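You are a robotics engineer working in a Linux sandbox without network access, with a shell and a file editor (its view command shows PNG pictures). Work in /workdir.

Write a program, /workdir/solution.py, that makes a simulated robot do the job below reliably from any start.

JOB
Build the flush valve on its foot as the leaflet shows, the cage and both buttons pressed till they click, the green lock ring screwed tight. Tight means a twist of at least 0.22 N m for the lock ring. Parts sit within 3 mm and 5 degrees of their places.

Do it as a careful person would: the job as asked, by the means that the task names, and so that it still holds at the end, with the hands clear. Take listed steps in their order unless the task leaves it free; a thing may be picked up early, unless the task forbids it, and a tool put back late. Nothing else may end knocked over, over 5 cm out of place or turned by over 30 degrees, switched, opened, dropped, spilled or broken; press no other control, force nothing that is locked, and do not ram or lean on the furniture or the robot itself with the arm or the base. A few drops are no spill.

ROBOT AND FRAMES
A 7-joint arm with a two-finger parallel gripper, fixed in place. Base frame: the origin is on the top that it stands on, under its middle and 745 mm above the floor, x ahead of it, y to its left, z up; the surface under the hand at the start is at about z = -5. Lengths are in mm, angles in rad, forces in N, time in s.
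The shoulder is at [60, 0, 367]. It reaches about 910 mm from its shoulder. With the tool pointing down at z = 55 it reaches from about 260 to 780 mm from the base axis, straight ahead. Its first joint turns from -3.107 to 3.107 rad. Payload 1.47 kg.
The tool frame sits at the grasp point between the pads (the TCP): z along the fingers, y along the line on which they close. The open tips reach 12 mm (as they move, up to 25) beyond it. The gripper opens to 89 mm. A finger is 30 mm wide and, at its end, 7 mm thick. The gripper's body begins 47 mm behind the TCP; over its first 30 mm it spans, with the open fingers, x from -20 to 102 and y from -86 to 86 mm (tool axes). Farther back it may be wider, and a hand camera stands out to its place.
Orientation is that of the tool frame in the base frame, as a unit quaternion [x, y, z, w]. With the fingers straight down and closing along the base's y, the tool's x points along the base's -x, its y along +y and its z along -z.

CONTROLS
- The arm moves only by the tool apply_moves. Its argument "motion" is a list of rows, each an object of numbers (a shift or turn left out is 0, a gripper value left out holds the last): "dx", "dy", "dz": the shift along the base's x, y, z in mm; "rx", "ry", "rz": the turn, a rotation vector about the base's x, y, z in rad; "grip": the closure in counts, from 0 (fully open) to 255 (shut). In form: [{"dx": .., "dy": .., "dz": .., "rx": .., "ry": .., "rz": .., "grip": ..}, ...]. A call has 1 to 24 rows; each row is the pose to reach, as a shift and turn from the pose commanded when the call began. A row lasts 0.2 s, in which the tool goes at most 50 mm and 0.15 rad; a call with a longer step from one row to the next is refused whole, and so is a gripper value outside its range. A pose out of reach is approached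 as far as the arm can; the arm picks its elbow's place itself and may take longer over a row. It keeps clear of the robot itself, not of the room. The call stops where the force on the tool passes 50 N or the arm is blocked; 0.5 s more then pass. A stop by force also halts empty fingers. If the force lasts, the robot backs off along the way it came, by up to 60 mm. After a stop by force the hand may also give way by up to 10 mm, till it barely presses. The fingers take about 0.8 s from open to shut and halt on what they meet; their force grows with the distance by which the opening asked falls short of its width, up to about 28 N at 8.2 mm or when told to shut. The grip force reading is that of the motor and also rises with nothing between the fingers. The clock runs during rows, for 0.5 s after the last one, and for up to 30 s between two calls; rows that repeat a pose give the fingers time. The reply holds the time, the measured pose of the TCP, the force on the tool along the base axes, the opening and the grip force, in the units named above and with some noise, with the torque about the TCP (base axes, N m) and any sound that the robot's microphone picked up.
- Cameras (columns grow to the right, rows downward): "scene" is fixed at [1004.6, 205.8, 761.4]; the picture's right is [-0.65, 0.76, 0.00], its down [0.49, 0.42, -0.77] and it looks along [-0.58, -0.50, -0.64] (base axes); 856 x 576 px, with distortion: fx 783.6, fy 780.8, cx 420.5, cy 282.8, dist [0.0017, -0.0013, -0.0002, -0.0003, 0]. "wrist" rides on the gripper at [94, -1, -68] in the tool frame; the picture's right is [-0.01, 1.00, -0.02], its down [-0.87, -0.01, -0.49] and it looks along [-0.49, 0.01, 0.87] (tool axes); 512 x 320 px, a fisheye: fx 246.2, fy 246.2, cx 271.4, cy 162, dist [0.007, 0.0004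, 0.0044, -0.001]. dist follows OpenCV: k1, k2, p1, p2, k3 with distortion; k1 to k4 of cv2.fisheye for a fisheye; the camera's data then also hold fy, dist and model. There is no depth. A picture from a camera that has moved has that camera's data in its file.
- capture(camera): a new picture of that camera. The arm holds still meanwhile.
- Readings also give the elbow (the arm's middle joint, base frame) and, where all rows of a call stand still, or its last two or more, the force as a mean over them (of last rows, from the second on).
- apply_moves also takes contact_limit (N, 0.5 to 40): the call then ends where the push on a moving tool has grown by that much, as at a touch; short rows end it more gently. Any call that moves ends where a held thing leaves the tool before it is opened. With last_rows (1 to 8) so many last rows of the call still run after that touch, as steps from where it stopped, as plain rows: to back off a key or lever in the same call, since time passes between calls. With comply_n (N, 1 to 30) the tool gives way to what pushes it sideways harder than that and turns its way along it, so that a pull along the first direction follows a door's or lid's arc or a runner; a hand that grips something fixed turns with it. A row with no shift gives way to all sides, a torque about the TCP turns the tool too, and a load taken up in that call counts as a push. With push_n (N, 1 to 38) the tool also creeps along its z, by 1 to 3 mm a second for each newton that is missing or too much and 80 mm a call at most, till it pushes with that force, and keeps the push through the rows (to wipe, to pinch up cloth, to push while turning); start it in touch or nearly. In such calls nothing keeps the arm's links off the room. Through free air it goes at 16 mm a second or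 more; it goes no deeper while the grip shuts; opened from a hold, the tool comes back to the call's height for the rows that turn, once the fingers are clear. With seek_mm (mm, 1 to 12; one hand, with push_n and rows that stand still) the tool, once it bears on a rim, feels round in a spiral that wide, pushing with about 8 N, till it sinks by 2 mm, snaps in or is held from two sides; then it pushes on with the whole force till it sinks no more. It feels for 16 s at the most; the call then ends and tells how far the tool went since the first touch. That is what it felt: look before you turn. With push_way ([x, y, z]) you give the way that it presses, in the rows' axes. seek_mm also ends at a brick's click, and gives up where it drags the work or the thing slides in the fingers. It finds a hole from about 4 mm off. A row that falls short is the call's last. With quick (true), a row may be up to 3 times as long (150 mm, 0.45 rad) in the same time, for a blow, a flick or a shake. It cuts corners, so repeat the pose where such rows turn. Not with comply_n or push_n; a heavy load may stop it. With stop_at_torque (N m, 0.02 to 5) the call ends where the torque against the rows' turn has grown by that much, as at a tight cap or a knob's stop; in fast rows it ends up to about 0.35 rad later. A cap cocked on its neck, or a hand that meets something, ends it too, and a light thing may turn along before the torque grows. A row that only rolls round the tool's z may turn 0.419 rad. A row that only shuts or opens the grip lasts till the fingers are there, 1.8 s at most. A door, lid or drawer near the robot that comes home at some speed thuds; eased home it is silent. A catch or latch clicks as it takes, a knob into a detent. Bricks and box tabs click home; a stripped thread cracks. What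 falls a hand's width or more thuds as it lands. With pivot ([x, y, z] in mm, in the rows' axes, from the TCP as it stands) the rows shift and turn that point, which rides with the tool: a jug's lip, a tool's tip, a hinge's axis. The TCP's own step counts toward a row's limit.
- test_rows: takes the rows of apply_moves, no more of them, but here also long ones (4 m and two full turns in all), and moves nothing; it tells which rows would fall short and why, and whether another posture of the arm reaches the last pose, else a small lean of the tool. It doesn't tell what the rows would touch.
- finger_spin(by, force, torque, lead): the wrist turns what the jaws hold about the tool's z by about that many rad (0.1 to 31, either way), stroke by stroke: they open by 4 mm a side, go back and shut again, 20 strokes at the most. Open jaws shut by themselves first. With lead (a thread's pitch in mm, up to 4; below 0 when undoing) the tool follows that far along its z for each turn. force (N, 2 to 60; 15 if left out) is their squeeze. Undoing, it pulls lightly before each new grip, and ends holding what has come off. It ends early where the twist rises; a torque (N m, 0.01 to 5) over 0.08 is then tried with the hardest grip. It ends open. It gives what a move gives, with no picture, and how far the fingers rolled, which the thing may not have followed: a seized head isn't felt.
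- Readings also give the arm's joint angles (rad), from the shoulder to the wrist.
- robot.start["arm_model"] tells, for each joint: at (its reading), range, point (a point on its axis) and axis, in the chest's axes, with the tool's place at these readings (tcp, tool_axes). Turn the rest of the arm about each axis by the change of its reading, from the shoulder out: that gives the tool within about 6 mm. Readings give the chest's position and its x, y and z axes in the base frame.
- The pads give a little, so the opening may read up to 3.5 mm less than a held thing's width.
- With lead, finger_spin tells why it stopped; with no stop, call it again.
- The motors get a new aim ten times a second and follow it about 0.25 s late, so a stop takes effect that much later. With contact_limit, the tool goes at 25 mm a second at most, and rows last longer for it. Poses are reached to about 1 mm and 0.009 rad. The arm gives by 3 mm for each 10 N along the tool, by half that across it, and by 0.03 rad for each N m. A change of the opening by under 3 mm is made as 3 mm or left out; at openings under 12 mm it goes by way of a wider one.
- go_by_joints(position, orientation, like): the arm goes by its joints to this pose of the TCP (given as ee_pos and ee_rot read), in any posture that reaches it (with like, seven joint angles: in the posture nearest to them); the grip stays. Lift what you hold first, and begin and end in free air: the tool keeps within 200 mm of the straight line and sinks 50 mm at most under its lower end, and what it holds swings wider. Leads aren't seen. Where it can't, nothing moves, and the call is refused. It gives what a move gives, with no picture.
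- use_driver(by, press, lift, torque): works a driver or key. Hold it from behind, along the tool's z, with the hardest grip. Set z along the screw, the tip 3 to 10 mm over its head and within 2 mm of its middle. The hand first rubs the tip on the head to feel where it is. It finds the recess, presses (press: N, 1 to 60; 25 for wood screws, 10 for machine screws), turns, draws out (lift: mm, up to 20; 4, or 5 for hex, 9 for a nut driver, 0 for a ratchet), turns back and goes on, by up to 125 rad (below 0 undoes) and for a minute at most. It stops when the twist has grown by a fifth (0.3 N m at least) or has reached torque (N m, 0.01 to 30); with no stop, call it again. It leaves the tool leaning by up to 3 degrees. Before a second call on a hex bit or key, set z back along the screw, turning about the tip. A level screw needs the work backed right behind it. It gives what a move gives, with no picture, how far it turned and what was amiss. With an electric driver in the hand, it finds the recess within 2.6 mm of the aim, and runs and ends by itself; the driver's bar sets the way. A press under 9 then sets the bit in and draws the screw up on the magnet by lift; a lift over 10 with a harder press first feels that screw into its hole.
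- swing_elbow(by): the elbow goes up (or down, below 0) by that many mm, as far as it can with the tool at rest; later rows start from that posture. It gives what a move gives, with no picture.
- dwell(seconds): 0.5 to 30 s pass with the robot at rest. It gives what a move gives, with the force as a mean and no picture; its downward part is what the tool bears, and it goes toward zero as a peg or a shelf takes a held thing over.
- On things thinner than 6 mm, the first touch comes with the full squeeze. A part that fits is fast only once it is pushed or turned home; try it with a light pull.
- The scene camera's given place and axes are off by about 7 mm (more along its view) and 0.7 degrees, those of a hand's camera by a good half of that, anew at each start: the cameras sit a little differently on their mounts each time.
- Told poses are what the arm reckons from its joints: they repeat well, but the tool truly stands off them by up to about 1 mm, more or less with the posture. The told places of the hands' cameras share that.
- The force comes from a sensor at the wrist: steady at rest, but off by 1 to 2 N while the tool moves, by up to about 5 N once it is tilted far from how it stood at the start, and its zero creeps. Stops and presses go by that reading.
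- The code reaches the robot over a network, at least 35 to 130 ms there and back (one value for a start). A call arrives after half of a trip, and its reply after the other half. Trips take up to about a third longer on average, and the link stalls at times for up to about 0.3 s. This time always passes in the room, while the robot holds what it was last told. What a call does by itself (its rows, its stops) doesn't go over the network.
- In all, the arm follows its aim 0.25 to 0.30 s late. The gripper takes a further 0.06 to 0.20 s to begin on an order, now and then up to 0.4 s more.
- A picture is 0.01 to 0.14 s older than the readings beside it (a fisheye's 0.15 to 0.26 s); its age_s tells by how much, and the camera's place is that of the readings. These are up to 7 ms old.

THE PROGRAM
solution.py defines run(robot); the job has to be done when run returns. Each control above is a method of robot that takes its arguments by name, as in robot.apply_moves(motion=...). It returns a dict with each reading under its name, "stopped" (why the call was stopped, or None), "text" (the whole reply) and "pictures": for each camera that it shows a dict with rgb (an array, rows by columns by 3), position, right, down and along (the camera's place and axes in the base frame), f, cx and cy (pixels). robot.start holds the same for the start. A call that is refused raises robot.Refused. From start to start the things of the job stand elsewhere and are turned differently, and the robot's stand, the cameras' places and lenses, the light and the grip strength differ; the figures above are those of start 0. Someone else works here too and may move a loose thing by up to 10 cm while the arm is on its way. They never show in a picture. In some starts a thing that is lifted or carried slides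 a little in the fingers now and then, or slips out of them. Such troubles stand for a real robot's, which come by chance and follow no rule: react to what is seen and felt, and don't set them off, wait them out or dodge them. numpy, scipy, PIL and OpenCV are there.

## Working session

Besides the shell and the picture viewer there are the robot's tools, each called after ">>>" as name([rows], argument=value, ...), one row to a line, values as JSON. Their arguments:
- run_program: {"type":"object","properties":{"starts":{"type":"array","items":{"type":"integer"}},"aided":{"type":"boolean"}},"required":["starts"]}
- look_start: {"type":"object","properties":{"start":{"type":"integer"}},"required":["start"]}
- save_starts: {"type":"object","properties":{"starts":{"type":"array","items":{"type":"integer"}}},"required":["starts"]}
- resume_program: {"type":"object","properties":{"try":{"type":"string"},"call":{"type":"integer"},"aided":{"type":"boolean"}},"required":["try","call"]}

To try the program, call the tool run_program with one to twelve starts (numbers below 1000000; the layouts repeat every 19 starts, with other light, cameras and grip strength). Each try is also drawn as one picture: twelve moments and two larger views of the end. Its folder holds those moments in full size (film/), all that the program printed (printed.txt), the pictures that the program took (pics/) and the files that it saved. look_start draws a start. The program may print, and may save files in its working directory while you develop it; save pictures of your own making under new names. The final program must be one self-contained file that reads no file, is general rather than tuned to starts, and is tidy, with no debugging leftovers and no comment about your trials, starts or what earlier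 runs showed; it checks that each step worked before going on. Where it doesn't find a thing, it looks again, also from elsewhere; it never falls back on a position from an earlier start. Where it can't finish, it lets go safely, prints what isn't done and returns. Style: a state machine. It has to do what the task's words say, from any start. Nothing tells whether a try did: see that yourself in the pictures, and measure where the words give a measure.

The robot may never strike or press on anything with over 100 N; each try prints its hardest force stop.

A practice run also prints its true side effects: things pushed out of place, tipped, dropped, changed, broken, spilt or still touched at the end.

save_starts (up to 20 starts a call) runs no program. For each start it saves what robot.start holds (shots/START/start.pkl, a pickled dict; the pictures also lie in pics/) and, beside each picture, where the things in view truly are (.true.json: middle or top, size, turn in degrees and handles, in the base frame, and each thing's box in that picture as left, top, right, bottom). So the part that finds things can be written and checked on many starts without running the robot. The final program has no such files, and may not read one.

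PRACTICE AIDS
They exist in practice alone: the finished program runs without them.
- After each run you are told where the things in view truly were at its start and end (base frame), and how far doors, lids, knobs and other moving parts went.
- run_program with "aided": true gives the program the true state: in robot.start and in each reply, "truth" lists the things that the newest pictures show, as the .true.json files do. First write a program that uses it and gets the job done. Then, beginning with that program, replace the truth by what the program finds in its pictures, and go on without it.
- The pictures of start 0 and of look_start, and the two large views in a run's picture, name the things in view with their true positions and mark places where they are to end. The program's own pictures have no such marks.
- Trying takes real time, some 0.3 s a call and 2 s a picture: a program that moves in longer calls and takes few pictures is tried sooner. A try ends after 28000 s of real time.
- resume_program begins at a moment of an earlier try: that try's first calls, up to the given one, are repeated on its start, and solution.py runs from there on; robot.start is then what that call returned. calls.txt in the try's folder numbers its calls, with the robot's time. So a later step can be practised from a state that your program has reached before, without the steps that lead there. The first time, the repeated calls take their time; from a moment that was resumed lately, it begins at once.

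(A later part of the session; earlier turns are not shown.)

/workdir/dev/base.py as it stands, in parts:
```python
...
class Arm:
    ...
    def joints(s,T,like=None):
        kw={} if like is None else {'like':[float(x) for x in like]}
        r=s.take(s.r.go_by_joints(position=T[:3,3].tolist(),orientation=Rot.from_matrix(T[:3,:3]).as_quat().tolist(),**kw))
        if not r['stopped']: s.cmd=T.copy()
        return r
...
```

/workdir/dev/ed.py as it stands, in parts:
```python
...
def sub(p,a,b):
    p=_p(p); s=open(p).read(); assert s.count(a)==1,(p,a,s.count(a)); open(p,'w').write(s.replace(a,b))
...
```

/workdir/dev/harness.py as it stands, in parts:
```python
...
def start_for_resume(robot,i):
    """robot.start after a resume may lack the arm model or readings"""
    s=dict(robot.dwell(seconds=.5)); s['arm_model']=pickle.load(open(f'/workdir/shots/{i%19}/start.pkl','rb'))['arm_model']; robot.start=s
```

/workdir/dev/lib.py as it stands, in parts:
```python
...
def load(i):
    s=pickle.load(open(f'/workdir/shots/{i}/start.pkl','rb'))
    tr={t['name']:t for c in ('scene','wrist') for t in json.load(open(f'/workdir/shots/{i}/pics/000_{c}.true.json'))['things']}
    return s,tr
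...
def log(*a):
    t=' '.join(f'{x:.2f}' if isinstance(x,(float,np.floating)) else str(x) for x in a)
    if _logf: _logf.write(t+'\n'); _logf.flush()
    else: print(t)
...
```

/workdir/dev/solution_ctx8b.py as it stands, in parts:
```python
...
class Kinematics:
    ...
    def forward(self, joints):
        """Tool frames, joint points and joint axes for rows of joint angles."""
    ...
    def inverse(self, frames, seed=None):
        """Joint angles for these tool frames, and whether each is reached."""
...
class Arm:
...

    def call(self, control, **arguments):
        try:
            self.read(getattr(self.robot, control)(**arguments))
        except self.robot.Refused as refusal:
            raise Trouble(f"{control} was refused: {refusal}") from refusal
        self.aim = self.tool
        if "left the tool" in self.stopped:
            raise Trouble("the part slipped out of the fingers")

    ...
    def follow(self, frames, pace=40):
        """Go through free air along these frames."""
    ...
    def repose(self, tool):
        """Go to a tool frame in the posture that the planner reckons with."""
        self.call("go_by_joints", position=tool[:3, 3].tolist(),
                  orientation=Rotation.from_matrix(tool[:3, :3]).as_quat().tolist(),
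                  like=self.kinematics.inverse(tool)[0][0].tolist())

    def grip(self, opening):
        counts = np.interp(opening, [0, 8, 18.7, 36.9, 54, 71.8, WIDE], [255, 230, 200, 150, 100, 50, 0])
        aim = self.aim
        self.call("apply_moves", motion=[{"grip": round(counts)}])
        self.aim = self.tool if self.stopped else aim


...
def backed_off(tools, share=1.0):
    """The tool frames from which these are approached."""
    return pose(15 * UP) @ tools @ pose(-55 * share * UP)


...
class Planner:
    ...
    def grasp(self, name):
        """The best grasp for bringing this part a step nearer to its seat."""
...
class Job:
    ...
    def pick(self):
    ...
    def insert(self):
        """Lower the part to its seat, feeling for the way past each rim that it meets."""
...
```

```bash
cd /workdir && cat src/70_job*
```

```text
# ------------------------------------------------------------------- the job

PATIENCE = 15
TWIST = 0.35
RING_HOLD = 15.5    # finger tips this high over the ring's seat pass over the buttons' sockets
STROKE = 3.6        # a longer turn of the wrist makes the elbow swing out


class Job:
    """The state machine: each state is a method that returns the next one."""

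    def __init__(self, robot):
        self.arm, self.world = Arm(robot), World()
        self.planner = Planner(self.arm, self.world)
        self.to_do = list(SEATS)
        self.setbacks = 0       # troubles with the present part
        self.calibrated = False
        self.grasp = None       # how the part is taken
        self.grip = None        # the held part's frame in the tool
        self.goal = None        # where the held part is going
        self.fumbles = 0        # troubles since it was taken
        self.at_seat = False    # whether it was over its seat when it was last in the fingers

    def run(self):
        state = self.find_foot
        state = vars(self).pop("first", state)  #DBG
        while state:
            log("==", state.__name__, self.to_do[:1], self)  #DBG
            try:
                state = state()
            except (Trouble, ArithmeticError, LookupError, ValueError, cv2.error) as trouble:
                print(f"{state.__name__}: {trouble}")
                log("TROUBLE", state.__name__, self.to_do[:1], trouble, "" if isinstance(trouble, Trouble) else "\n" + __import__("traceback").format_exc())  #DBG
                self.setbacks += 1
                if state == self.withdraw:
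                    break
                state = self.recover if self.setbacks < PATIENCE else self.withdraw
        print("Not done: " + ", ".join(self.to_do) if self.to_do else "The flush valve is built.")

    # ---- helpers

    @property
    def part(self):
        return self.to_do[0]

    @property
    def loose(self):
        """The things whose places have to be watched."""
        return [name for name in LOOKS
                if name in self.to_do or name == "button stand" or not self.calibrated]

    @property
    def short(self):
        """How far the held part is above its goal."""
        return (self.arm.tool @ self.grip - self.goal)[2, 3]

    @property
    def clicks_due(self):
        """How many catches have to be shut when the present part is home."""
        return sum(name not in self.to_do[1:] for name in CLICKING)

    @property
    def clicked(self):
        return self.part in CLICKING and self.arm.clicks >= self.clicks_due

    def travel(self, tool):
        if self.grip is None:
            self.arm.follow(self.planner.way(tool))
        else:
            load = apply(self.grip, SHAPES[self.part].points[::3])
            self.arm.follow(self.planner.way(tool, load), 25)

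    def overlook(self):
        world = self.world
        world.overview = self.arm.view("scene")
        if "leaflet" not in world.places:
            world.find_leaflet(world.overview)
        world.track(world.overview, self.loose)
        world.discover(world.overview, self.loose)

    def look_down(self):
        world, view = self.world, self.arm.view("wrist")
        world.track(view, self.loose, self.part)
        if self.at_seat and self.part not in world.places:
            height = world.height_over_seat(view, self.part, 0.5)
            if height is not None:
                world.put(self.part, shifted(world.seat(self.part), height * UP), 1)
        world.discover(view, self.loose)

    def viewpoint(self, point, distance, leans=(0, 0.4, -0.4), turns=circle(12)):
        """A handy tool frame from which the wrist camera sees that point, or None."""
        tools = [pose(point, pointing(level(turn), lean)) @ pose([-25, 0, -distance])
                 for turn in turns for lean in leans]
        return self.planner.cheapest(tools, self.arm.opening)

    def lookout(self, turn, lean=0.0):
        """A tool frame high above everything, turned that far aside from the foot."""
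        foot = self.world.places.get("foot")
        ahead = 0 if foot is None else heading(foot[:3, 3] - SHOULDER)
        return aloft(np.clip(ahead + turn, -1.9, 1.6), lean)

    def look_around(self, *names):
        """Look with both cameras from several places, until these things are found."""
        world = self.world
        tools = [self.lookout(*at) for at in itertools.product((0.9, 0, -0.9), (0, 0.7))]
        if self.calibrated and names[0] not in world.places:
            middle = world.seat(names[0])[:3, 3]
            tools[1:1] = [self.viewpoint(middle, 150, turns=side + np.array([-0.5, 0, 0.5]))
                          for side in circle(3)]
        for tool in tools:
            if tool is not None and not world.places.keys() >= set(names):
                with contextlib.suppress(Trouble):
                    self.travel(tool)
                self.overlook()
                self.look_down()
        if names[0] not in world.places:
            world.refuted.clear()
            self.setbacks += 3
            raise Trouble(f"the {names[0]} is nowhere to be seen")

    def squeeze(self):
        """Shut the fingers on the part. Their tips come forward as they shut, so the hand draws
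        back where a wide grasp meets nothing at its width."""
        arm, width = self.arm, self.grasp.width
        if width > 55:
            arm.grip(width - 10)
            if arm.opening < width - 7:
                arm.follow([arm.aim @ pose((tip_length(width) - tip_length(0) - 3) * UP)])
        arm.grip(width - 18 if self.part in SOFT else 0)
        oval = self.part in SOFT and self.grasp.use == "mount" and 3 < arm.opening < width - 0.8
        if oval and self.setbacks < PATIENCE - 4:
            raise Trouble(f"the {self.part} is squeezed out of round from this side")

    def check_hold(self):
        opening, width = self.arm.opening, self.grasp.width
        fits = opening < width + 8 and (opening > width - 7 or self.part in SOFT)
        if opening < 3 or not (fits or self.grasp.use == "fetch"):
            raise Trouble(f"the {self.part} is not in the fingers as planned")

    def straddle(self, height, turn=0.0):
        """Set the open fingers upright around the ring, their tips that high over its seat."""
        arm, width = self.arm, self.grasp.width
        arm.grip(width + 10)
        tool = pose(apply(self.goal, (height + tip_length(width)) * UP),
                    pointing(level(heading(arm.tool[:3, 1]) + turn), 0))
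        above = shifted(tool, (max(0, (arm.tool - tool)[2, 3]) + 4) * UP)
        arm.follow([shifted(arm.tool, 4 * UP), above @ spin(turn / 2), above, tool], 10)

    def let_go(self):
        """Open the fingers a little and back off, as far as the arm can."""
        arm = self.arm
        if self.grip is not None:
            self.at_seat, self.grip = self.world.over_seat(self.part, arm.tool @ self.grip), None
        if arm.opening > 3:
            arm.grip(max(arm.opening, self.grasp.width if self.grasp else 0) + 10)
        if arm.tool[2, 3] < 330:
            arm.run_rows(arm.paced([backed_off(arm.tool, 0), backed_off(arm.tool)], 20))

    # ---- states

    def find_foot(self):
        """Rise clear of everything, take up the arm's plain posture and find the foot."""
        arm = self.arm
        self.overlook()
        arm.follow([shifted(arm.tool, max(0, 390 - arm.tool[2, 3]) * UP)])
        arm.repose(shifted(self.lookout(0), 25 * UP))
        self.look_around("foot", "leaflet")
        return self.calibrate

    def calibrate(self):
        """Measure the foot, the table's height and both cameras' mounts."""
        arm, world, views = self.arm, self.world, []
        world.doubt = dict.fromkeys(world.places, 20)
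        outward = heading(world.places["foot"][:3, 3] - SHOULDER) - np.pi / 2
        for distance, turn, lean in ((190, 0, 0), (105, -1.7, 0), (105, -0.8, 0.4), (105, 1.7, 0),
                                     (105, 0.8, 0.4), (105, 0, -0.35), (85, 0, 0)):
            tool = self.viewpoint(apply(world.places["foot"], 30 * UP), distance, [lean],
                                  outward + turn + np.array([-0.3, 0, 0.3]))
            if tool is not None:
                self.travel(tool)
                views.append(arm.view("wrist"))
                world.centre_foot(views)
                world.align(world.overview)
        if len(views) < 3 or world.fit_foot(views, 4) < max(0.45, 0.7 - 0.05 * self.setbacks):
            world.refute("foot")
            arm.mounts = {camera: Mount() for camera in arm.mounts}
            raise Trouble("the foot is not where it seemed to be")
        tool = pose(apply(world.places["foot"], (PIN_TOP + tip_length(0)) * UP),
                    pointing(level(outward), 0))
        self.travel(shifted(tool, 20 * UP))
        arm.grip(0)
        if not arm.feel(shifted(tool, -8 * UP), 3, 1.5):
            raise Trouble("the foot's pin is not where it seemed to be")
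        log("pin", arm.tool[:3, 3] - tool[:3, 3])  #DBG
        world.set_table(world.table + arm.tool[2, 3] - tool[2, 3])
        arm.follow([shifted(tool, 40 * UP)])
        world.fit_foot(views, 0)
        self.calibrated, self.setbacks = True, 0
        for view in views:
            world.track(view, self.loose)
        world.align(world.overview)
        log("scene", arm.mounts["scene"].error * [1, 1, 1, 57, 57, 57])  #DBG
        return self.locate

    def locate(self):
        self.grasp = None
        if abs(self.arm.joints[2]) > 1.5:   # the shoulder has turned over
            with contextlib.suppress(Trouble):
                self.travel(self.lookout(0))
                self.arm.repose(shifted(self.lookout(0), 25 * UP))
        self.overlook()
        self.look_around(self.part)
        return self.inspect if self.setbacks > 1 else self.approach

    def inspect(self):
        """After repeated trouble, see the part and its neighbours from yet another side."""
        middle = apply(self.world.places[self.part], SHAPES[self.part].middle)
        tool = self.viewpoint(middle, 130, (0, 0.4, -0.4, 0.8, -0.8),
                              2.4 * self.setbacks + np.array([-0.7, 0, 0.7]))
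        if tool is not None:
            self.travel(tool)
            self.look_down()
            self.look_around(self.part)
        return self.approach

    def approach(self):
        """Hover over the part until a close look confirms the planned grasp."""
        arm, world = self.arm, self.world
        self.grasp = self.planner.grasp(self.part)
        for _ in range(4):
            self.travel(backed_off(self.grasp.tool))
            arm.grip(self.grasp.opening)
            self.look_down()
            if self.part not in world.places:
                raise Trouble(f"the {self.part} is no longer there")
            self.grasp = self.planner.grasp(self.part)
            distance, angle = apart(arm.tool, backed_off(self.grasp.tool))
            if distance < 12 and angle < 0.2 and world.doubt[self.part] < 2:
                return self.pick
        raise Trouble(f"the {self.part} cannot be made out")

    def pick(self):
        arm, world, grasp = self.arm, self.world, self.grasp
        arm.follow([backed_off(grasp.tool)])
        arm.grip(grasp.opening)
        if arm.feel(backed_off(grasp.tool, 0), 6) or arm.feel(grasp.tool, 6):
            if apart(arm.tool, grasp.tool)[0] > 3:
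                raise Trouble("the fingers met something")
            arm.follow([shifted(arm.tool, 0.7 * UP)])
        if not world.still_there(arm.view("wrist"), self.part) and self.setbacks < 3:
            raise Trouble(f"the {self.part} has moved")
        self.squeeze()
        del world.places[self.part]
        self.check_hold()
        self.grip, self.fumbles = inv(arm.tool) @ grasp.place, 0
        log("picked", arm.opening, self.grip[:3, 3], self.grip[:3, 2])  #DBG
        if world.over_seat(self.part, grasp.place):
            self.goal = world.seat(self.part)
            return self.insert
        arm.follow([backed_off(grasp.tool, 0), backed_off(grasp.tool)], 20)
        return self.carry

    def carry(self):
        """Bring the part over its goal, and see there how it sits in the fingers."""
        arm, mounting = self.arm, self.grasp.use == "mount"
        rise = (SEATS[self.part].travel + HOVER if mounting else 45) * UP
        for _ in range(3):
            self.check_hold()
            cost, self.goal = self.planner.goal(self.part, self.grasp, self.grip, arm.tool)
            if cost > TOO_DEAR:
                raise Trouble(f"the {self.part} cannot be placed as it is held")
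            self.travel(shifted(self.goal @ inv(self.grip), rise))
            narrowed = min(1, arm.opening / self.grasp.width) if self.part in SOFT else 1
            squash = inv(self.grip) @ np.diag([1, narrowed, 1, 1]) @ self.grip
            fit = find_in_hand(arm.view("wrist"), self.part, arm.tool, arm.tool @ self.grip @ squash,
                               0.03 if self.fumbles else 0.25)
            if fit.support > 0.3:
                self.grip = inv(arm.tool) @ fit.frame @ inv(squash)
            elif mounting:
                raise Trouble(f"the {self.part} cannot be made out in the fingers")
            distance, angle = apart(arm.tool, shifted(self.goal @ inv(self.grip), rise))
            if distance < 10 and angle < 0.15:
                arm.follow([shifted(self.goal @ inv(self.grip), rise - 8 * UP)])
                return self.insert if mounting else self.set_down
        raise Trouble(f"the {self.part} keeps sliding")

    def set_down(self):
        arm = self.arm
        arm.feel(shifted(self.goal @ inv(self.grip), -10 * UP), 3, 3)
        log("down", self.short)  #DBG
        if self.grasp.use != "turn":
            self.world.put(self.part, self.goal, 4)
        self.let_go()
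        self.look_down()
        self.planner.set_downs[self.part, self.grasp.use] += 1
        if self.planner.set_downs[self.part, self.grasp.use] > 4:
            raise Trouble(f"the {self.part} does not stay as it is put")
        return self.locate

    def insert(self):
        """Lower the part to its seat, feeling for the way past each rim that it meets."""
        arm, seat = self.arm, SEATS[self.part]
        turns = [0.04, -0.04, 0.09, -0.09, 0] if self.part in KEYED else []
        slack, stuck_at = seat.slack, np.inf
        for _ in range(16):
            before = self.short
            arm.feel(shifted(arm.aim, -(before + 5) * UP), 5, 3)
            log("feel", (arm.tool @ self.grip - self.goal)[:3, 3])  #DBG
            if self.short < slack or self.clicked:
                break
            if self.short < before - 2:
                continue
            if turns and self.short < 15:
                lifted = shifted(arm.tool, 1.5 * UP)
                turned = shifted(self.goal @ spin(turns.pop(0)) @ inv(self.grip),
                                 (self.short + 1.5) * UP)
                arm.run_rows([lifted, between(lifted, turned, 0.5), turned, turned])
                if abs(arm.torque[2]) > 0.25:   # it does not turn, so it has found its keyway
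                    arm.run_rows([lifted, lifted])
                    slack = self.short
            elif self.short < stuck_at - 1:
                stuck_at = self.short
                arm.seek(seat.push)
                log("seek", (arm.tool @ self.grip - self.goal)[:3, 3])  #DBG
            else:
                break
        self.check_hold()
        if not (self.clicked or -3.3 < self.short < slack + 1.5):
            raise Trouble(f"the {self.part} does not go in")
        if self.part in SOCKETS and not self.clicked:
            return self.touch_button
        return {"valve cage": self.press, "lock ring": self.take_ring}.get(self.part, self.verify)

    def touch_button(self):
        """Leave the button standing in its socket and set the shut finger tips on its head."""
        arm = self.arm
        self.let_go()
        self.world.put(self.part, shifted(self.goal, 2 * UP), 1)
        top = self.world.seat(self.part) @ pose((64 + tip_length(0)) * UP)
        tools = [pose(top[:3, 3], pointing(level(heading(top[:3, 1]) + half + turn), 0))
                 for half in circle(2) for turn in (0, -0.5, 0.5)]
        tool = tools[self.planner.prices([np.array(tools)], 0, [self.part]).argmin()]
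        arm.grip(0)
        self.travel(shifted(tool, 22 * UP))
        if not arm.feel(shifted(tool, -4 * UP), 3, 3):
            raise Trouble(f"the {self.part} does not stand in its socket")
        log("touch", (arm.tool - tool)[:3, 3])  #DBG
        return self.press

    def press(self):
        self.arm.press(self.clicks_due)
        if not self.clicked:
            raise Trouble(f"the {self.part} does not click")
        return self.verify

    def take_ring(self):
        """Leave the ring on its thread, to take it afresh from straight above."""
        self.at_seat, self.grip = True, None
        self.straddle(RING_HOLD)
        return self.screw

    def screw(self):
        """Turn the ring, stroke by stroke, until it bears the twist."""
        arm = self.arm
        for _ in range(12):
            self.straddle(RING_HOLD, arm.joints[6] + STROKE / 2)
            was = arm.tool  #DBG
            arm.call("finger_spin", by=STROKE, force=20, torque=TWIST, lead=2)
            log("spin", (arm.tool - was)[:3, 3], arm.stopped or None)  #DBG
            log("   joints", arm.joints)  #DBG
            if arm.clicks < self.clicks_due:
                return self.press_cage_again
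            if "torque asked" in arm.stopped:
                return self.verify
            if arm.stopped:
                break
        raise Trouble("the lock ring has not come tight")

    def press_cage_again(self):
        """The cage was heard to pop out: press it home by the ring and the bracket."""
        arm = self.arm
        askew = heading(self.world.places["foot"][:3, 1]) - heading(arm.tool[:3, 1])
        self.straddle(2, arm.joints[6] + wrap(2 * (askew - arm.joints[6])) / 2)
        arm.grip(0)
        arm.feel(shifted(arm.tool, -10 * UP), 3, 3)
        arm.press(self.clicks_due)
        self.straddle(RING_HOLD)
        if arm.clicks < self.clicks_due:
            raise Trouble("the valve cage does not click again")
        return self.screw

    def verify(self):
        """Let go and see that the part sits on its seat."""
        arm, world = self.arm, self.world
        self.let_go()
        height = world.height_over_seat(arm.view("wrist"), self.part, 0.25)
        if not (self.clicked if self.part in CLICKING else height is not None and abs(height) < 3):
            raise Trouble(f"the {self.part} is not on its seat")
        arm.clicks = min(arm.clicks, self.clicks_due)
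        world.put(self.part, self.goal, 0.5)
        self.at_seat, self.setbacks = False, 0
        if self.to_do.pop(0) == "lock ring":
            return self.gauge_sockets
        return self.locate if self.to_do else self.withdraw

    def gauge_sockets(self):
        """The bracket turns a little as the ring is tightened: see where it has ended."""
        world, name, views = self.world, "button bracket", []
        place = world.places[name]
        for side in (-1, 1):
            turns = heading(place[:3, 1]) + np.pi + side * np.array([0.3, 0.7, 1.1, 1.5])
            tool = self.viewpoint(apply(place, (30, 0, 20)), 80, turns=turns)
            if tool is not None:
                self.travel(tool)
                views.append(self.arm.view("wrist"))
        fit = Fit(SHAPES[name], place, views, [0.5, 0.5, 0.1, 0, 0, 0.05], others=world.others(name))
        refine([fit])
        log("sockets", len(views), fit.support, fit.moved * [1, 1, 1, 57, 57, 57])  #DBG
        if fit.support > 0.25:
            world.put(name, fit.frame, 0.5)
        return self.locate

    def recover(self):
        """Try again with a held part, then put it back; with none, look for it anew."""
        arm, world = self.arm, self.world
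        arm.call("dwell", seconds=1.5)
        if self.grip is None:
            if self.grasp:
                self.planner.failures.append(self.grasp.tool)
        elif arm.opening > 3:
            self.fumbles += 1
            if self.fumbles > 1:
                self.grasp = self.grasp._replace(use="fetch")
            if self.fumbles < 4:
                part, seat = arm.tool @ self.grip, world.seat(self.part)
                rise = SEATS[self.part].travel + HOVER - (part - seat)[2, 3]
                rise = rise if world.over_seat(self.part, part) else 15
                arm.follow([shifted(arm.tool, rise * UP)], 8)
                return self.carry
            arm.feel(shifted(arm.tool, (world.table - arm.tool[2, 3]) * UP), 3)
        self.let_go()
        self.look_down()
        return self.locate if self.calibrated else self.find_foot

    def withdraw(self):
        """Put down whatever is held and take the hand away from the work."""
        arm = self.arm
        if self.grip is not None and arm.opening > 3:
            arm.feel(shifted(arm.tool, (self.world.table - arm.tool[2, 3]) * UP), 3)
        if self.to_do:
            self.let_go()
        self.travel(self.lookout(0))


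def run(robot):
    Job(robot).run()
```

```bash
cd /workdir && cat dev/t_x.py; ./py t_x.py 080_start10352 155 215; cat dev/harness.py; cat dev/sol_dev.py
```

```text
from lib import *
R=sys.argv[1]; K=Kinematics(load(0)[0])
for g in sorted(glob.glob(f'/workdir/runs/{R}/snap/*.pkl'),key=lambda g:int(g.split('/')[-1][:-4])):
    n=int(g.split('/')[-1][:-4])
    if int(sys.argv[2])<=n<=int(sys.argv[3]):
        d=pickle.load(open(g,'rb')); print(n,d['state'],d['arm']['joints'],K.inverse(d['arm']['tool'])[0][0])
155 press [-0.55  0.13 -0.23  2.59  0.07  0.43 -2.6 ] [-0.79  0.12 -0.    2.59 -0.    0.42 -2.54]
160 verify [-0.55  0.13 -0.23  2.6   0.07  0.41 -2.6 ] [-0.79  0.13  0.    2.6   0.    0.41 -2.55]
163 locate [-0.55 -0.08 -0.25  2.56 -0.04  0.67 -2.52] [-0.79 -0.08 -0.    2.56 -0.    0.66 -2.55]
164 approach [-0.55 -0.08 -0.25  2.56 -0.04  0.67 -2.52] [-0.79 -0.08 -0.    2.56 -0.    0.66 -2.55]
168 pick [-1.05 -0.04 -0.54  3.05 -0.09  0.13 -0.56] [-1.54 -0.03 -0.    3.05  0.05  0.12 -0.65]
175 carry [-2.42  0.47  1.14  2.69  2.06 -0.48 -2.51] [-1.53 -0.04 -0.    3.06  0.01  0.13 -0.61]
176 recover [-2.35  1.45  1.86  2.48  1.87 -1.66 -3.06] [-1.21 -0.46 -0.    2.8  -0.01  0.79 -1.27]
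178 carry [-2.35  1.42  1.9   2.46  1.92 -1.66 -3.06] [-1.21 -0.49 -0.    2.78 -0.01  0.85 -1.27]
179 recover [-2.35  1.42  1.9   2.46  1.92 -1.66 -3.06] [-1.21 -0.49 -0.    2.78 -0.01  0.85 -1.27]
181 carry [-2.35  1.39  1.93  2.44  1.96 -1.66 -3.06] [-1.2  -0.53 -0.    2.76 -0.01  0.91 -1.26]
182 recover [-2.16  1.38  1.84  2.26  1.88 -1.65 -3.07] [-1.1  -0.32 -0.    2.63 -0.    0.82 -1.16]
184 carry [-2.16  1.34  1.87  2.25  1.92 -1.65 -3.06] [-1.09 -0.36 -0.    2.62 -0.01  0.87 -1.14]
185 recover [-1.98  1.38  1.78  2.09  1.83 -1.65 -3.06] [-1.   -0.17 -0.    2.51 -0.01  0.78 -1.05]
192 locate [-1.96  1.33  1.43  2.16  1.68 -1.32 -3.04] [-1.    0.19 -0.    2.58 -0.02  0.35 -1.05]
193 inspect [-1.96  1.33  1.43  2.16  1.68 -1.32 -3.04] [-1.    0.19 -0.    2.58 -0.02  0.35 -1.05]
195 approach [-2.01  1.21  1.5   2.21  1.83 -1.31 -2.29] [-0.99  0.01 -0.    2.63 -0.01  0.5  -0.29]
198 pick [-2.04  1.16  1.3   2.06  1.98 -1.03 -0.98] [-1.1   0.25  0.02  2.51  0.42  0.44  0.85]
205 carry [-2.04  1.18  1.3   2.02  2.   -1.04 -1.03] [-1.11  0.26  0.02  2.49  0.43  0.48  0.83]
208 insert [-1.78  1.18  1.52  2.14  1.88 -1.32 -1.93] [-0.79 -0.01 -0.    2.57  0.    0.58  0.11]
209 verify [-1.75  1.23  1.41  2.16  1.78 -1.25 -1.9 ] [-0.79  0.14  0.    2.59  0.01  0.42  0.1 ]
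212 locate [-1.8   1.13  1.55  2.12  1.95 -1.33 -1.97] [-0.79 -0.07  0.    2.56  0.01  0.65  0.11]
215 approach [-0.77 -0.48 -0.01  2.31 -0.01  1.31  0.01] [-0.79 -0.48 -0.    2.31 -0.    1.31 -0.  ]
"""dev harness: logging, saved views, snapshots for resume"""
import lib,pickle,os,re,time,traceback
from lib import *
class Tap:
    def __init__(s,r): s.r=r; s.start=r.start; s.Refused=r.Refused; s.n=0; s.truth={}
    def __getattr__(s,k):
        if k.startswith('__'): raise AttributeError(k)
        def f(**kw):
            r=getattr(s.r,k)(**kw); s.n+=1
            for t in r.get('truth') or []: s.truth[t['name']]=t
            if k not in('capture',):
                extra=[l for l in r['text'].split('\n') if not re.match(r'(clock|ee_pos|ee_rot|ft_force|ft_torque|opening|gripper_force|joint angles|elbow|chest|joints allow)',l)]
                extra=' / '.join(extra).replace("the force on the tool changed by as much as was asked; the commanded pose now lies on the row's line, as far along as the tool got",'TOUCH')
                a={x:y for x,y in kw.items() if x not in('motion','position','orientation','like','push_way')}
                if 'motion' in kw: a['n']=len(kw['motion']); a.update({x:y for x,y in kw['motion'][-1].items() if x=='grip'})
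                lib.log('   #',s.n,k[:5],a,r.get('clock'),r.get('ee_pos'),'F',r.get('ft_force'),'o',r.get('opening'),extra)
            return r
        return f
def run(robot,resume=None,hook=None):
    lib._logf=open('log.txt','w'); tap=Tap(robot); job=Job(tap); olog=lib.log; os.makedirs('snap',exist_ok=True); os.makedirs('views',exist_ok=True)
    def state(): return dict(job={k:(tuple(v) if k=='grasp' and v else v) for k,v in vars(job).items() if k not in('arm','world','planner','carry')},world={k:v for k,v in vars(job.world).items() if k!='overview'},mounts={k:m.error for k,m in job.arm.mounts.items()},failures=job.planner.failures,arm={k:v for k,v in vars(job.arm).items() if k not in('robot','kinematics','mounts')})
    def lg(*a):
        if a[0]=='==':
            pickle.dump(dict(state(),state=a[1]),open(f'snap/{tap.n}.pkl','wb')); a=(*a[:-1],'call',tap.n,'cpu',round(time.process_time()))
        olog(*a)
    lib.log=lg
    oinit=View.__init__; cnt=[0]
    def vinit(s,picture,mount,hiders=()):
        oinit(s,picture,mount,hiders); pickle.dump(dict(state(),pic=picture,truth=dict(tap.truth)),open(f'views/{tap.n}.pkl','wb')); olog('   view',tap.n,'wrist' if s.fisheye else 'scene')
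        if job.grip is not None and job.part in tap.truth:
            t=tap.truth[job.part]; T=job.arm.tool@job.grip; olog('truth in hand',(t['centre']-apply(T,SHAPES[job.part].middle)).round(1),'tilt',t['tilt'],round(np.degrees(np.arccos(T[2,2].clip(-1,1)))))
    View.__init__=vinit
    st=None
    if resume:
        d=pickle.load(open(resume,'rb')); d['job'].pop('find_foot',0); vars(job).update(d['job']); vars(job.world).update(d['world']); job.planner.failures=d['failures']
        if job.grasp: job.grasp=Grasp(*job.grasp)
        for k,e in d['mounts'].items(): job.arm.mounts[k].error=e
        tap.n=int(os.path.basename(resume)[:-4]); job.world.overview=job.arm.view('scene'); st=getattr(job,d['state'])
    try:
        if hook: hook(job,st)
        elif st: job.first=st; job.run()
        else: job.run()
    except Exception as e: olog(traceback.format_exc()); print("CRASH",repr(e)[:150])
    finally: pickle.dump(state(),open('end.pkl','wb'))
def start_for_resume(robot,i):
    """robot.start after a resume may lack the arm model or readings"""
    s=dict(robot.dwell(seconds=.5)); s['arm_model']=pickle.load(open(f'/workdir/shots/{i%19}/start.pkl','rb'))['arm_model']; robot.start=s
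import sys; sys.path.insert(0,'/workdir/dev')
from harness import run
```

```bash
cd /workdir && cat dev/ed.py rs lg sm build; ./lg 080_start10352 | sed -n '/call 164/,/call 178/p' | cut -c1-260
```

```text
import glob
def _p(p): return glob.glob(f'/workdir/src/{p}*')[0]
def sub(p,a,b):
    p=_p(p); s=open(p).read(); assert s.count(a)==1,(p,a,s.count(a)); open(p,'w').write(s.replace(a,b))
def span(p,a,b,new):
    """replace from the start of a up to the start of b"""
    p=_p(p); s=open(p).read(); assert s.count(a)==1,(p,a,s.count(a)); i=s.index(a); j=s.index(b,i+len(a)) if b else len(s); open(p,'w').write(s[:i]+new+s[j:])
#!/bin/bash
# rs RUN N : write a solution.py that resumes from that snapshot
cat > /workdir/solution.py <<F
import sys; sys.path.insert(0,'/workdir/dev')
import harness
def run(robot): harness.run(robot,'$(ls -d /workdir/runs/$1 | tail -1)/snap/$2.pkl')
F
#!/bin/bash
# lg RUNGLOB [egrep pattern to keep] : condensed log
R=$(ls -d /workdir/runs/$1 | tail -1)
if [ -n "$2" ]; then grep -E "$2" $R/log.txt | cut -c1-${3:-260}; else grep -E -v '^   (view|quarter)|^way|^track|^found|^   # [0-9]+ (apply|go_by) \{(.n.: [0-9]+|.contact_limit.*|)(, .grip.: [0-9]+)?\} .* o [0-9.]+ (mean force: \[[^]]*\]|stopped in row [0-9]+: TOUCH)?$' $R/log.txt | sed 's/; the commanded pose is now the measured one//; s/the tool went since the first touch/went/; s/it sank and bears again, or is held from two sides/SANK/; s/, .push_way.: \[0, 0, -1\]//' | cut -c1-260; fi
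#!/bin/bash
# sm RUNGLOB : one line per pick
for R in $(ls -d /workdir/runs/$1); do echo "## $(basename $R)"
grep -E '^(TROUBLE|last|truth in|in hand|feel|seek|spin|touch|sockets|down|Trace|== pick|== verify|on seat|grasp)|heard' $R/log.txt | python3 -c "
import sys,re
out=[];g='';ver=0
for l in sys.stdin:
    l=l.strip(); n=[float(x) for x in re.findall(r'-?\d+\.?\d*',l)]
    if l.startswith('grasp'): g=re.sub(r'(valve|flush|button|overflow|lock) ','',l[6:l.index(' cost')]).replace('.40','').replace('.60','').replace('.80','')
    elif l.startswith('== pick'): out.append('\n%d %s:'%(n[0],g))
    elif l.startswith('== verify'): ver=1
    elif l.startswith('last'): out.append('L%.2f'%n[-1])
    elif l.startswith('truth'):
        if max(map(abs,n[:3]))>2 or abs(n[3]-n[4])>2: out.append('TRUE(%.0f %.0f %.0f t%d)'%(*n[:3],n[3]-n[4]))
    elif l.startswith('in hand'): out.append('H%.2f/%.2f'%(n[0],n[4])+(' SLID(%.0f,%.0f)'%(n[5],n[6]) if 'SLID' in l else ''))
    elif l[:4] in('feel','seek','touc','down'): out.append('%s%.1f'%(l[0],n[-1]))
    elif l.startswith('spin'): out.append('spin%.1f'%n[2]+('T' if 'torque asked' in l else '' if 'None' in l else l[25:]))
    elif l.startswith('on seat'):
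        if ver or n[0]>.3: out.append('V%.2f/%.2f/%.1f'%(n[0],n[1],n[4]))
        ver=0
    elif l.startswith('sockets'): out.append('S%.2f/%.1f'%(n[1],n[-1]))
    elif 'heard' in l: out.append(re.search(r'heard: (\w+)',l)[1]+(str(int(n[1])) if 'push_n' in l else ''))
    else: out.append('\n   !'+re.sub(r'\[.*?\] ','',l[8:])[:110])
print(' '.join(out)[1:])
"; done
#!/bin/bash
# builds the self-contained solution.py
cd /workdir
{ cat src/00_head.txt; cat src/[1-9]*.py | grep -v '#DBG$'; } > solution.py
python3 -m py_compile solution.py && wc -l solution.py
== approach ['button bracket'] call 164 cpu 67
grasp button bracket mount 54 cost 5.54 8.50 play 18 z [-0.  0. -1.] x [ 0.59 -0.81 -0.  ]
grasp button bracket mount 54 cost 4.26 7.22 play 18 z [-0.  0. -1.] x [ 0.6 -0.8 -0. ]
== pick ['button bracket'] call 168 cpu 69
last look 0.81 0.81
picked 53.40 [ 0.15  0.   23.6 ] [ 0. -0. -1.]
== carry ['button bracket'] call 175 cpu 69
   # 176 apply {'n': 20} 357.80 [162.4, -274.1, 221.1] F [-0.1, -0.9, -0.5] o 53.40 out of reach, approached as far as the arm can: row 16 (row 16: joint 6, 7 at its end (1 is at the shoulder); short by 9.0 mm and 0.087 rad)
TROUBLE carry ['button bracket'] the arm fell short 
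== recover ['button bracket'] call 176 cpu 69
   # 177 dwell {'seconds': 1.5} 359.90 [162.1, -274.1, 221.2] F [-0.2, -0.8, -0.2] o 53.40 mean force: [-0.17, -0.88, -0.43]
== carry ['button bracket'] call 178 cpu 69
```

```bash
cd /workdir && cat > solution.py <<'E'
import sys; sys.path.insert(0,'/workdir/dev')
import harness
from lib import *
def hook(job,st):
    arm=job.arm
    print('before',arm.joints,arm.tool[:3,3])
    try:
        arm.repose(backed_off(job.grasp.tool))
    except Trouble as t: print(t)
    print('after',arm.joints,arm.tool[:3,3])
    oc=arm.call
    def call(c,**k):
        oc(c,**k); print('  ',c,arm.joints,arm.tool[:3,3])
    arm.call=call
    s=job.pick(); s=s(); print(s.__name__)
def run(robot): harness.start_for_resume(robot,10352); harness.run(robot,'/workdir/runs/080_start10352/snap/168.pkl',hook)
E
```

```text
(no output)
```

>>> resume_program(try="080_start10352", call=168, aided=true)

```text
start 10352: the program crashed; ended at 351 s after 8 calls; force stops 0; side effects: none; picture: runs/081_start10352/film.png
truly, at the start (base frame, mm): valve seal middle [596.0, -379.0, -1.0], turned 153.0 degrees; overflow tube middle [331.0, -368.0, 44.0], turned -33.0 degrees; float middle [443.0, -346.0, 6.0], turned -19.0 degrees; button bracket middle [80.0, -246.0, 2.0], turned 52.0 degrees; valve cage middle [242.0, -91.0, 19.0], turned 49.0 degrees; lock ring middle [191.0, -289.0, 4.0], turned -77.0 degrees; full flush button middle [470.0, -177.0, 0.0], turned 103.0 degrees; half flush button middle [590.0, -217.0, -2.0], turned 17.0 degrees; leaflet middle [307.0, -559.0, 125.0], turned -174.0 degrees
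truly, at the end (base frame, mm): valve seal middle [325.0, -267.0, 31.0], turned 156.0 degrees; overflow tube middle [326.0, -267.0, 80.0], turned -27.0 degrees; button bracket middle [80.0, -246.0, 2.0], turned 52.0 degrees; valve cage middle [325.0, -264.0, 70.0], turned -173.0 degrees; lock ring middle [191.0, -289.0, 4.0], turned -77.0 degrees; full flush button middle [470.0, -177.0, 0.0], turned 104.0 degrees; half flush button middle [590.0, -217.0, -2.0], turned 17.0 degrees; leaflet middle [307.0, -559.0, 125.0], turned -174.0 degrees
before [-1.05 -0.04 -0.54  3.05 -0.09  0.13 -0.56] [  64.5 -239.2   84.7]
after [-1.47 -0.04 -0.07  3.05 -0.01  0.13 -0.59] [  68.6 -237.    84.7]
   apply_moves [-1.48 -0.04 -0.07  3.06 -0.06  0.12 -0.56] [  69.3 -236.2   84.7]
   apply_moves [-1.48 -0.04 -0.07  3.06 -0.06  0.12 -0.56] [  69.3 -236.2   84.7]
   apply_moves [-1.53  0.33 -0.01  2.99 -0.03 -0.18 -0.58] [  69.3 -237.1   30.5]
   apply_moves [-1.53  0.42 -0.02  2.96 -0.04 -0.25 -0.58] [  68.9 -236.9   15.4]
CRASH AttributeError("Can't get local object 'hook.<locals>.call'")
Traceback (most recent call last):
  File "solution.py", line 16, in run
    def run(robot): harness.start_for_resume(robot,10352); harness.run(robot,'/workdir/runs/080_start10352/snap/168.pkl',hook)
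                                                           ~~~~~~~~~~~^^^^^^^^^^^^^^^^^^^^^^^^^^^^^^^^^^^^^^^^^^^^^^^^^^^^^^^^
  File "/workdir/dev/harness.py", line 44, in run
    finally: pickle.dump(state(),open('end.pkl','wb'))
             ~~~~~~~~~~~^^^^^^^^^^^^^^^^^^^^^^^^^^^^^^
AttributeError: Can't get local object 'hook.<locals>.call'
```

```bash
cd /workdir && cat > dev/e1.py <<'E'
from ed import *
sub('50','''    def call(self, control, **arguments):
''','''    @property
    def drift(self):
        """How far the joints have strayed from the posture that the planner reckons with."""
        (joints,), (reached,) = self.kinematics.inverse(self.tool)
        return abs(self.joints - joints)[:6].max() if reached else abs(self.joints[2])

    def call(self, control, **arguments):
''')
sub('70','''        if abs(self.arm.joints[2]) > 1.5:   # the shoulder has turned over
''','''        if self.arm.drift > 1.5:    # the shoulder or the wrist has turned over
            log("DRIFT", self.arm.drift, self.arm.joints)  #DBG
''')
sub('70','''        arm.follow([backed_off(grasp.tool)])
        arm.grip(grasp.opening)
''','''        if arm.joints[3] > FOLDED and 0.15 < arm.drift < 1.2:
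            log("DRIFT at hover", arm.drift, arm.joints)  #DBG
            with contextlib.suppress(Trouble):
                arm.repose(backed_off(grasp.tool, 1.2))
        arm.follow([backed_off(grasp.tool)])
        arm.grip(grasp.opening)
''')
sub('70','''STROKE = 3.6 ''','''FOLDED = 2.95       # with the elbow bent further, a posture that has strayed flips the wrist
STROKE = 3.6 ''')
E
./py e1.py; cat > dev/t_drift.py <<'E'
from lib import *
K=Kinematics(load(0)[0]); n=0; m=0
for R in sorted(glob.glob('/workdir/runs/0[5-8]*')):
    for g in sorted(glob.glob(R+'/snap/*.pkl'),key=lambda g:int(g.split('/')[-1][:-4])):
        d=pickle.load(open(g,'rb'))
        if d['state'] not in('pick','locate'): continue
        q=d['arm']['joints']; T=d['arm']['tool']; (c,),(r,)=K.inverse(T); dr=abs(q-c)[:6].max()
        if d['state']=='pick':
            n+=1
            if q[3]>2.9:
                path=K.forward(np.linspace(q,c,30))[0]
                print('pick',g[14:],round(dr,2),q,c,'dev',norm(path[:,:3,3]-path[0,:3,3],axis=1).max().round(1),'sink',(path[:,2,3].min()-path[0,2,3]).round(1))
        elif dr>1.5: print('   locate',g[14:],round(dr,2),r,q,c)
print(n)
E
./py t_drift.py
```

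```text
pick 053_start54/snap/153.pkl 0.15 [-0.52  0.05 -0.13  2.92  0.02  0.17 -0.26] [-0.66  0.05 -0.    2.91 -0.03  0.17 -0.23] dev 0.9 sink -0.2
pick 055_start2/snap/172.pkl 0.24 [-0.79  0.03 -0.23  2.96  0.04  0.15 -2.39] [-1.03  0.03 -0.    2.96 -0.01  0.15 -2.35] dev 0.5 sink -0.2
pick 055_start9/snap/169.pkl 0.52 [-0.73  0.05  0.47  2.94 -0.13  0.16 -1.04] [-0.22  0.05  0.    2.94  0.02  0.16 -1.15] dev 0.6 sink -0.4
pick 055_start9/snap/247.pkl 0.72 [-0.62 -0.02  0.72  2.95  0.06  0.21  1.09] [ 0.08 -0.01 -0.    2.95  0.01  0.21  1.13] dev 0.5 sink 0.0
   locate 060_start300/snap/257.pkl 1.68 True [ 0.96 -0.9  -1.56  2.32 -1.05  1.14 -1.87] [-0.72  0.05 -0.    2.41 -0.    0.68 -2.61]
   locate 060_start300/snap/275.pkl 1.74 True [ 1.   -0.76 -1.66  2.29 -0.87  1.03 -1.7 ] [-0.74  0.1   0.    2.35  0.06  0.73 -2.38]
   locate 060_start300/snap/326.pkl 2.51 True [ 1.61 -1.   -2.19  1.41 -0.25  1.83  0.73] [-0.9   0.74  0.01  1.41  0.27  1.84  0.29]
pick 060_start301/snap/131.pkl 0.63 [-0.99 -0.06 -0.63  3.04 -0.22  0.15 -0.46] [-1.53 -0.05 -0.    3.05  0.01  0.15 -0.61] dev 1.2 sink -0.3
pick 060_start302/snap/148.pkl 0.57 [-1.18 -0.1  -0.57  2.92 -0.18  0.71 -0.01] [-1.73 -0.08 -0.    2.92 -0.09  0.7  -0.07] dev 1.3 sink -0.1
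pick 060_start303/snap/85.pkl 2.06 [-0.49 -0.78 -2.07  3.09 -0.14 -0.07 -1.19] [-1.98  0.09 -0.01  2.93  1.67  0.71 -2.34] dev 103.9 sink -0.4
pick 060_start305/snap/175.pkl 0.39 [-0.78  0.   -0.39  2.92 -0.01  0.21 -2.2 ] [-1.17  0.   -0.    2.93 -0.02  0.21 -2.19] dev 0.5 sink -0.3
pick 060_start306/snap/138.pkl 0.11 [-1.15  0.03  0.11  2.96 -0.03  0.17 -2.35] [-1.04  0.03 -0.    2.96 -0.01  0.16 -2.36] dev 0.9 sink 0.0
pick 064_start453/snap/150.pkl 0.1 [ 0.28  0.02  0.1   2.91 -0.01  0.22  0.53] [ 0.39  0.02 -0.    2.91  0.    0.22  0.53] dev 0.4 sink -0.0
pick 064_start529/snap/146.pkl 0.64 [ 0.35  0.04  0.6   2.92 -0.09  0.21 -1.43] [ 0.98  0.03  0.    2.92  0.03  0.21 -1.52] dev 1.0 sink -0.7
pick 064_start537/snap/156.pkl 0.07 [ 0.37 -0.14 -0.08  3.05  0.36  0.61  0.23] [ 0.3  -0.14 -0.    3.04  0.38  0.62  0.21] dev 0.3 sink 0.0
pick 064_start537/snap/169.pkl 0.24 [ 0.12 -0.16 -0.24  3.05  0.02  0.64  0.13] [-0.1  -0.16 -0.    3.05  0.1   0.64  0.07] dev 0.5 sink -0.3
pick 064_start548/snap/134.pkl 0.52 [-1.06 -0.04 -0.52  3.04 -0.13  0.14 -0.54] [-1.53 -0.04 -0.    3.04  0.03  0.14 -0.64] dev 0.5 sink -0.3
   locate 072_start7706/snap/719.pkl 2.24 True [ 1.8   0.53 -0.33  2.45  0.6  -0.19  0.08] [ 1.43  0.48 -0.26  2.27 -1.64  0.03  2.  ]
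pick 077_start8301/snap/187.pkl 0.46 [-1.29 -0.1  -0.46  2.92 -0.16  0.7  -0.03] [-1.73 -0.09 -0.    2.92 -0.09  0.7  -0.08] dev 1.0 sink -0.2
pick 077_start8604/snap/132.pkl 0.01 [-1.54 -0.03  0.01  3.05 -0.01  0.12 -0.6 ] [-1.54 -0.03  0.    3.05 -0.02  0.12 -0.6 ] dev 0.4 sink 0.0
pick 077_start8604/snap/146.pkl 0.09 [-1.67 -0.04  0.09  3.06  0.03  0.12 -0.62] [-1.59 -0.04 -0.    3.06  0.    0.12 -0.6 ] dev 0.4 sink 0.0
   locate 077_start8705/snap/128.pkl 2.29 True [ 2.5   0.47 -2.18  2.83  0.61  0.69 -2.33] [ 0.21 -0.3  -0.    2.86 -0.01  0.58 -1.89]
   locate 077_start8705/snap/133.pkl 2.53 True [ 2.74  0.61 -2.52  2.75  0.42  0.94 -2.23] [ 0.21 -0.51 -0.    2.77 -0.01  0.88 -1.89]
pick 077_start8907/snap/166.pkl 0.43 [-1.28 -0.   -0.43  2.9  -0.01  0.24 -2.22] [-1.71 -0.   -0.    2.9  -0.    0.24 -2.23] dev 0.6 sink -0.0
pick 077_start9008/snap/188.pkl 0.16 [-0.87  0.01 -0.16  2.96 -0.01  0.18 -2.35] [-1.04  0.01  0.    2.96 -0.02  0.18 -2.35] dev 0.3 sink 0.0
pick 077_start9210/snap/131.pkl 0.52 [ 0.06  0.   -0.52  3.    0.02  0.14 -0.92] [-0.46  0.   -0.    3.    0.02  0.14 -0.92] dev 0.6 sink 0.0
   locate 077_start9210/snap/205.pkl 1.84 True [ 0.64  1.64 -1.83  2.54  1.4   1.78  1.26] [-0.94 -0.19 -0.    2.67  0.    0.66  2.23]
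   locate 077_start9210/snap/236.pkl 2.07 True [ 0.94  1.   -2.07  2.62  0.87  1.31 -0.69] [-1.   -0.46 -0.    2.69  0.    0.91  0.03]
   locate 077_start9210/snap/251.pkl 1.88 True [ 0.52  1.11 -1.28  2.06  1.24  0.74  0.05] [-0.66  0.41 -0.04  2.13 -0.64  0.4   1.31]
pick 077_start9311/snap/168.pkl 0.3 [-0.88 -0.04 -0.3   2.94 -0.04  0.24 -2.45] [-1.17 -0.03 -0.    2.93  0.    0.24 -2.48] dev 0.7 sink 0.0
   locate 078_start8705/snap/130.pkl 1.98 True [ 2.85  0.55 -1.94  2.65  0.7   0.84 -2.03] [ 0.87 -0.22 -0.    2.7  -0.01  0.67 -1.5 ]
pick 080_start10352/snap/168.pkl 0.54 [-1.05 -0.04 -0.54  3.05 -0.09  0.13 -0.56] [-1.54 -0.03 -0.    3.05  0.05  0.12 -0.65] dev 0.5 sink -0.3
   locate 080_start10352/snap/192.pkl 1.7 True [-1.96  1.33  1.43  2.16  1.68 -1.32 -3.04] [-1.    0.19 -0.    2.58 -0.02  0.35 -1.05]
   locate 080_start10352/snap/212.pkl 1.99 True [-1.8   1.13  1.55  2.12  1.95 -1.33 -1.97] [-0.79 -0.07  0.    2.56  0.01  0.65  0.11]
647
```

```bash
cd /workdir && cp dev/sol_dev.py solution.py
```

```text
(no output)
```

>>> run_program(starts=[10352,301,12005,9210])

```text
start 10352: the program ran to its end; ended at 786 s after 370 calls; force stops 0; side effects: none; picture: runs/082_start10352/film.png
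truly, at the start (base frame, mm): valve seal middle [596.0, -379.0, -1.0], turned 153.0 degrees; overflow tube middle [331.0, -368.0, 44.0], turned -33.0 degrees; float middle [443.0, -346.0, 6.0], turned -19.0 degrees; button bracket middle [80.0, -246.0, 2.0], turned 52.0 degrees; valve cage middle [242.0, -91.0, 19.0], turned 49.0 degrees; lock ring middle [191.0, -289.0, 4.0], turned -77.0 degrees; full flush button middle [470.0, -177.0, 0.0], turned 103.0 degrees; half flush button middle [590.0, -217.0, -2.0], turned 17.0 degrees; leaflet middle [307.0, -559.0, 125.0], turned -174.0 degrees
truly, at the end (base frame, mm): valve seal middle [326.0, -267.0, 32.0], turned 156.0 degrees; overflow tube middle [325.0, -267.0, 80.0], turned -24.0 degrees; button bracket middle [324.0, -255.0, 106.0], turned -172.0 degrees; valve cage middle [325.0, -264.0, 70.0], turned -173.0 degrees; lock ring middle [325.0, -267.0, 117.0], turned -108.0 degrees; full flush button middle [330.0, -222.0, 132.0], turned 167.0 degrees; half flush button middle [308.0, -225.0, 132.0], turned -78.0 degrees; leaflet middle [307.0, -559.0, 125.0], turned -174.0 degrees
pick: the fingers met something
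carry: the part slipped out of the fingers
carry: the part slipped out of the fingers
carry: the part slipped out of the fingers
The flush valve is built.

start 301: the program ran to its end; ended at 556 s after 271 calls; force stops 0; side effects: none; picture: runs/082_start301/film.png
truly, at the start (base frame, mm): valve seal middle [596.0, -379.0, 2.0], turned 153.0 degrees; overflow tube middle [331.0, -368.0, 47.0], turned -33.0 degrees; float middle [443.0, -346.0, 9.0], turned -19.0 degrees; button bracket middle [79.0, -246.0, 5.0], turned 52.0 degrees; valve cage middle [242.0, -91.0, 22.0], turned 49.0 degrees; lock ring middle [191.0, -289.0, 7.0], turned -77.0 degrees; full flush button middle [470.0, -177.0, 3.0], turned 103.0 degrees; half flush button middle [590.0, -217.0, 1.0], turned 17.0 degrees; button stand middle [670.0, -281.0, 8.0], turned -133.0 degrees
truly, at the end (base frame, mm): valve seal middle [325.0, -267.0, 34.0], turned 153.0 degrees; overflow tube middle [325.0, -267.0, 82.0], turned -27.0 degrees; button bracket middle [324.0, -255.0, 109.0], turned -175.0 degrees; valve cage middle [325.0, -264.0, 73.0], turned -174.0 degrees; lock ring middle [325.0, -267.0, 120.0], turned -79.0 degrees; full flush button middle [333.0, -222.0, 135.0], turned 173.0 degrees; half flush button middle [310.0, -224.0, 135.0], turned -82.0 degrees; leaflet middle [307.0, -559.0, 128.0], turned -174.0 degrees
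pick: the valve seal has moved
The flush valve is built.

start 12005: the program ran to its end; ended at 611 s after 297 calls; force stops 0; side effects: none; picture: runs/082_start12005/film.png
truly, at the start (base frame, mm): valve seal middle [690.0, 154.0, 0.0], turned -162.0 degrees; overflow tube middle [494.0, -26.0, 45.0], turned 12.0 degrees; float middle [558.0, 69.0, 7.0], turned 26.0 degrees; button bracket middle [230.0, -117.0, 3.0], turned 97.0 degrees; valve cage middle [235.0, 107.0, 19.0], turned 94.0 degrees; lock ring middle [340.0, -69.0, 5.0], turned -32.0 degrees; full flush button middle [457.0, 208.0, 1.0], turned 148.0 degrees; half flush button middle [571.0, 264.0, -1.0], turned 62.0 degrees
truly, at the end (base frame, mm): valve seal middle [418.0, 42.0, 32.0], turned -155.0 degrees; overflow tube middle [419.0, 42.0, 80.0], turned 18.0 degrees; button bracket middle [409.0, 49.0, 107.0], turned -128.0 degrees; valve cage middle [416.0, 44.0, 71.0], turned -128.0 degrees; lock ring middle [419.0, 42.0, 118.0], turned -33.0 degrees; full flush button middle [391.0, 78.0, 133.0], turned 56.0 degrees; half flush button middle [377.0, 60.0, 133.0], turned -35.0 degrees; leaflet middle [613.0, -178.0, 125.0], turned -129.0 degrees
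pick: the valve seal is squeezed out of round from this side
The flush valve is built.

start 9210: the program ran to its end; ended at 584 s after 276 calls; force stops 0; side effects: none; picture: runs/082_start9210/film.png
truly, at the start (base frame, mm): valve seal middle [391.0, -375.0, -1.0], turned 17.0 degrees; overflow tube middle [578.0, -213.0, 44.0], turned -82.0 degrees; float middle [96.0, -452.0, 5.0], turned -68.0 degrees; button bracket middle [299.0, -107.0, 1.0], turned 129.0 degrees; valve cage middle [100.0, -370.0, 18.0], turned -80.0 degrees; lock ring middle [435.0, -135.0, 3.0], turned 9.0 degrees; full flush button middle [477.0, -437.0, -1.0], turned -26.0 degrees; half flush button middle [456.0, -258.0, -2.0], turned -34.0 degrees; leaflet middle [299.0, -597.0, 124.0], turned -178.0 degrees
truly, at the end (base frame, mm): valve seal middle [240.0, -305.0, 31.0], turned 19.0 degrees; overflow tube middle [240.0, -305.0, 79.0], turned -76.0 degrees; button bracket middle [240.0, -292.0, 106.0], turned -178.0 degrees; valve cage middle [240.0, -301.0, 70.0], turned -178.0 degrees; lock ring middle [240.0, -304.0, 117.0], turned 1.0 degrees; full flush button middle [250.0, -260.0, 132.0], turned 170.0 degrees; half flush button middle [227.0, -261.0, 132.0], turned 57.0 degrees; leaflet middle [299.0, -597.0, 124.0], turned -178.0 degrees
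carry: the part slipped out of the fingers
The flush valve is built.
```

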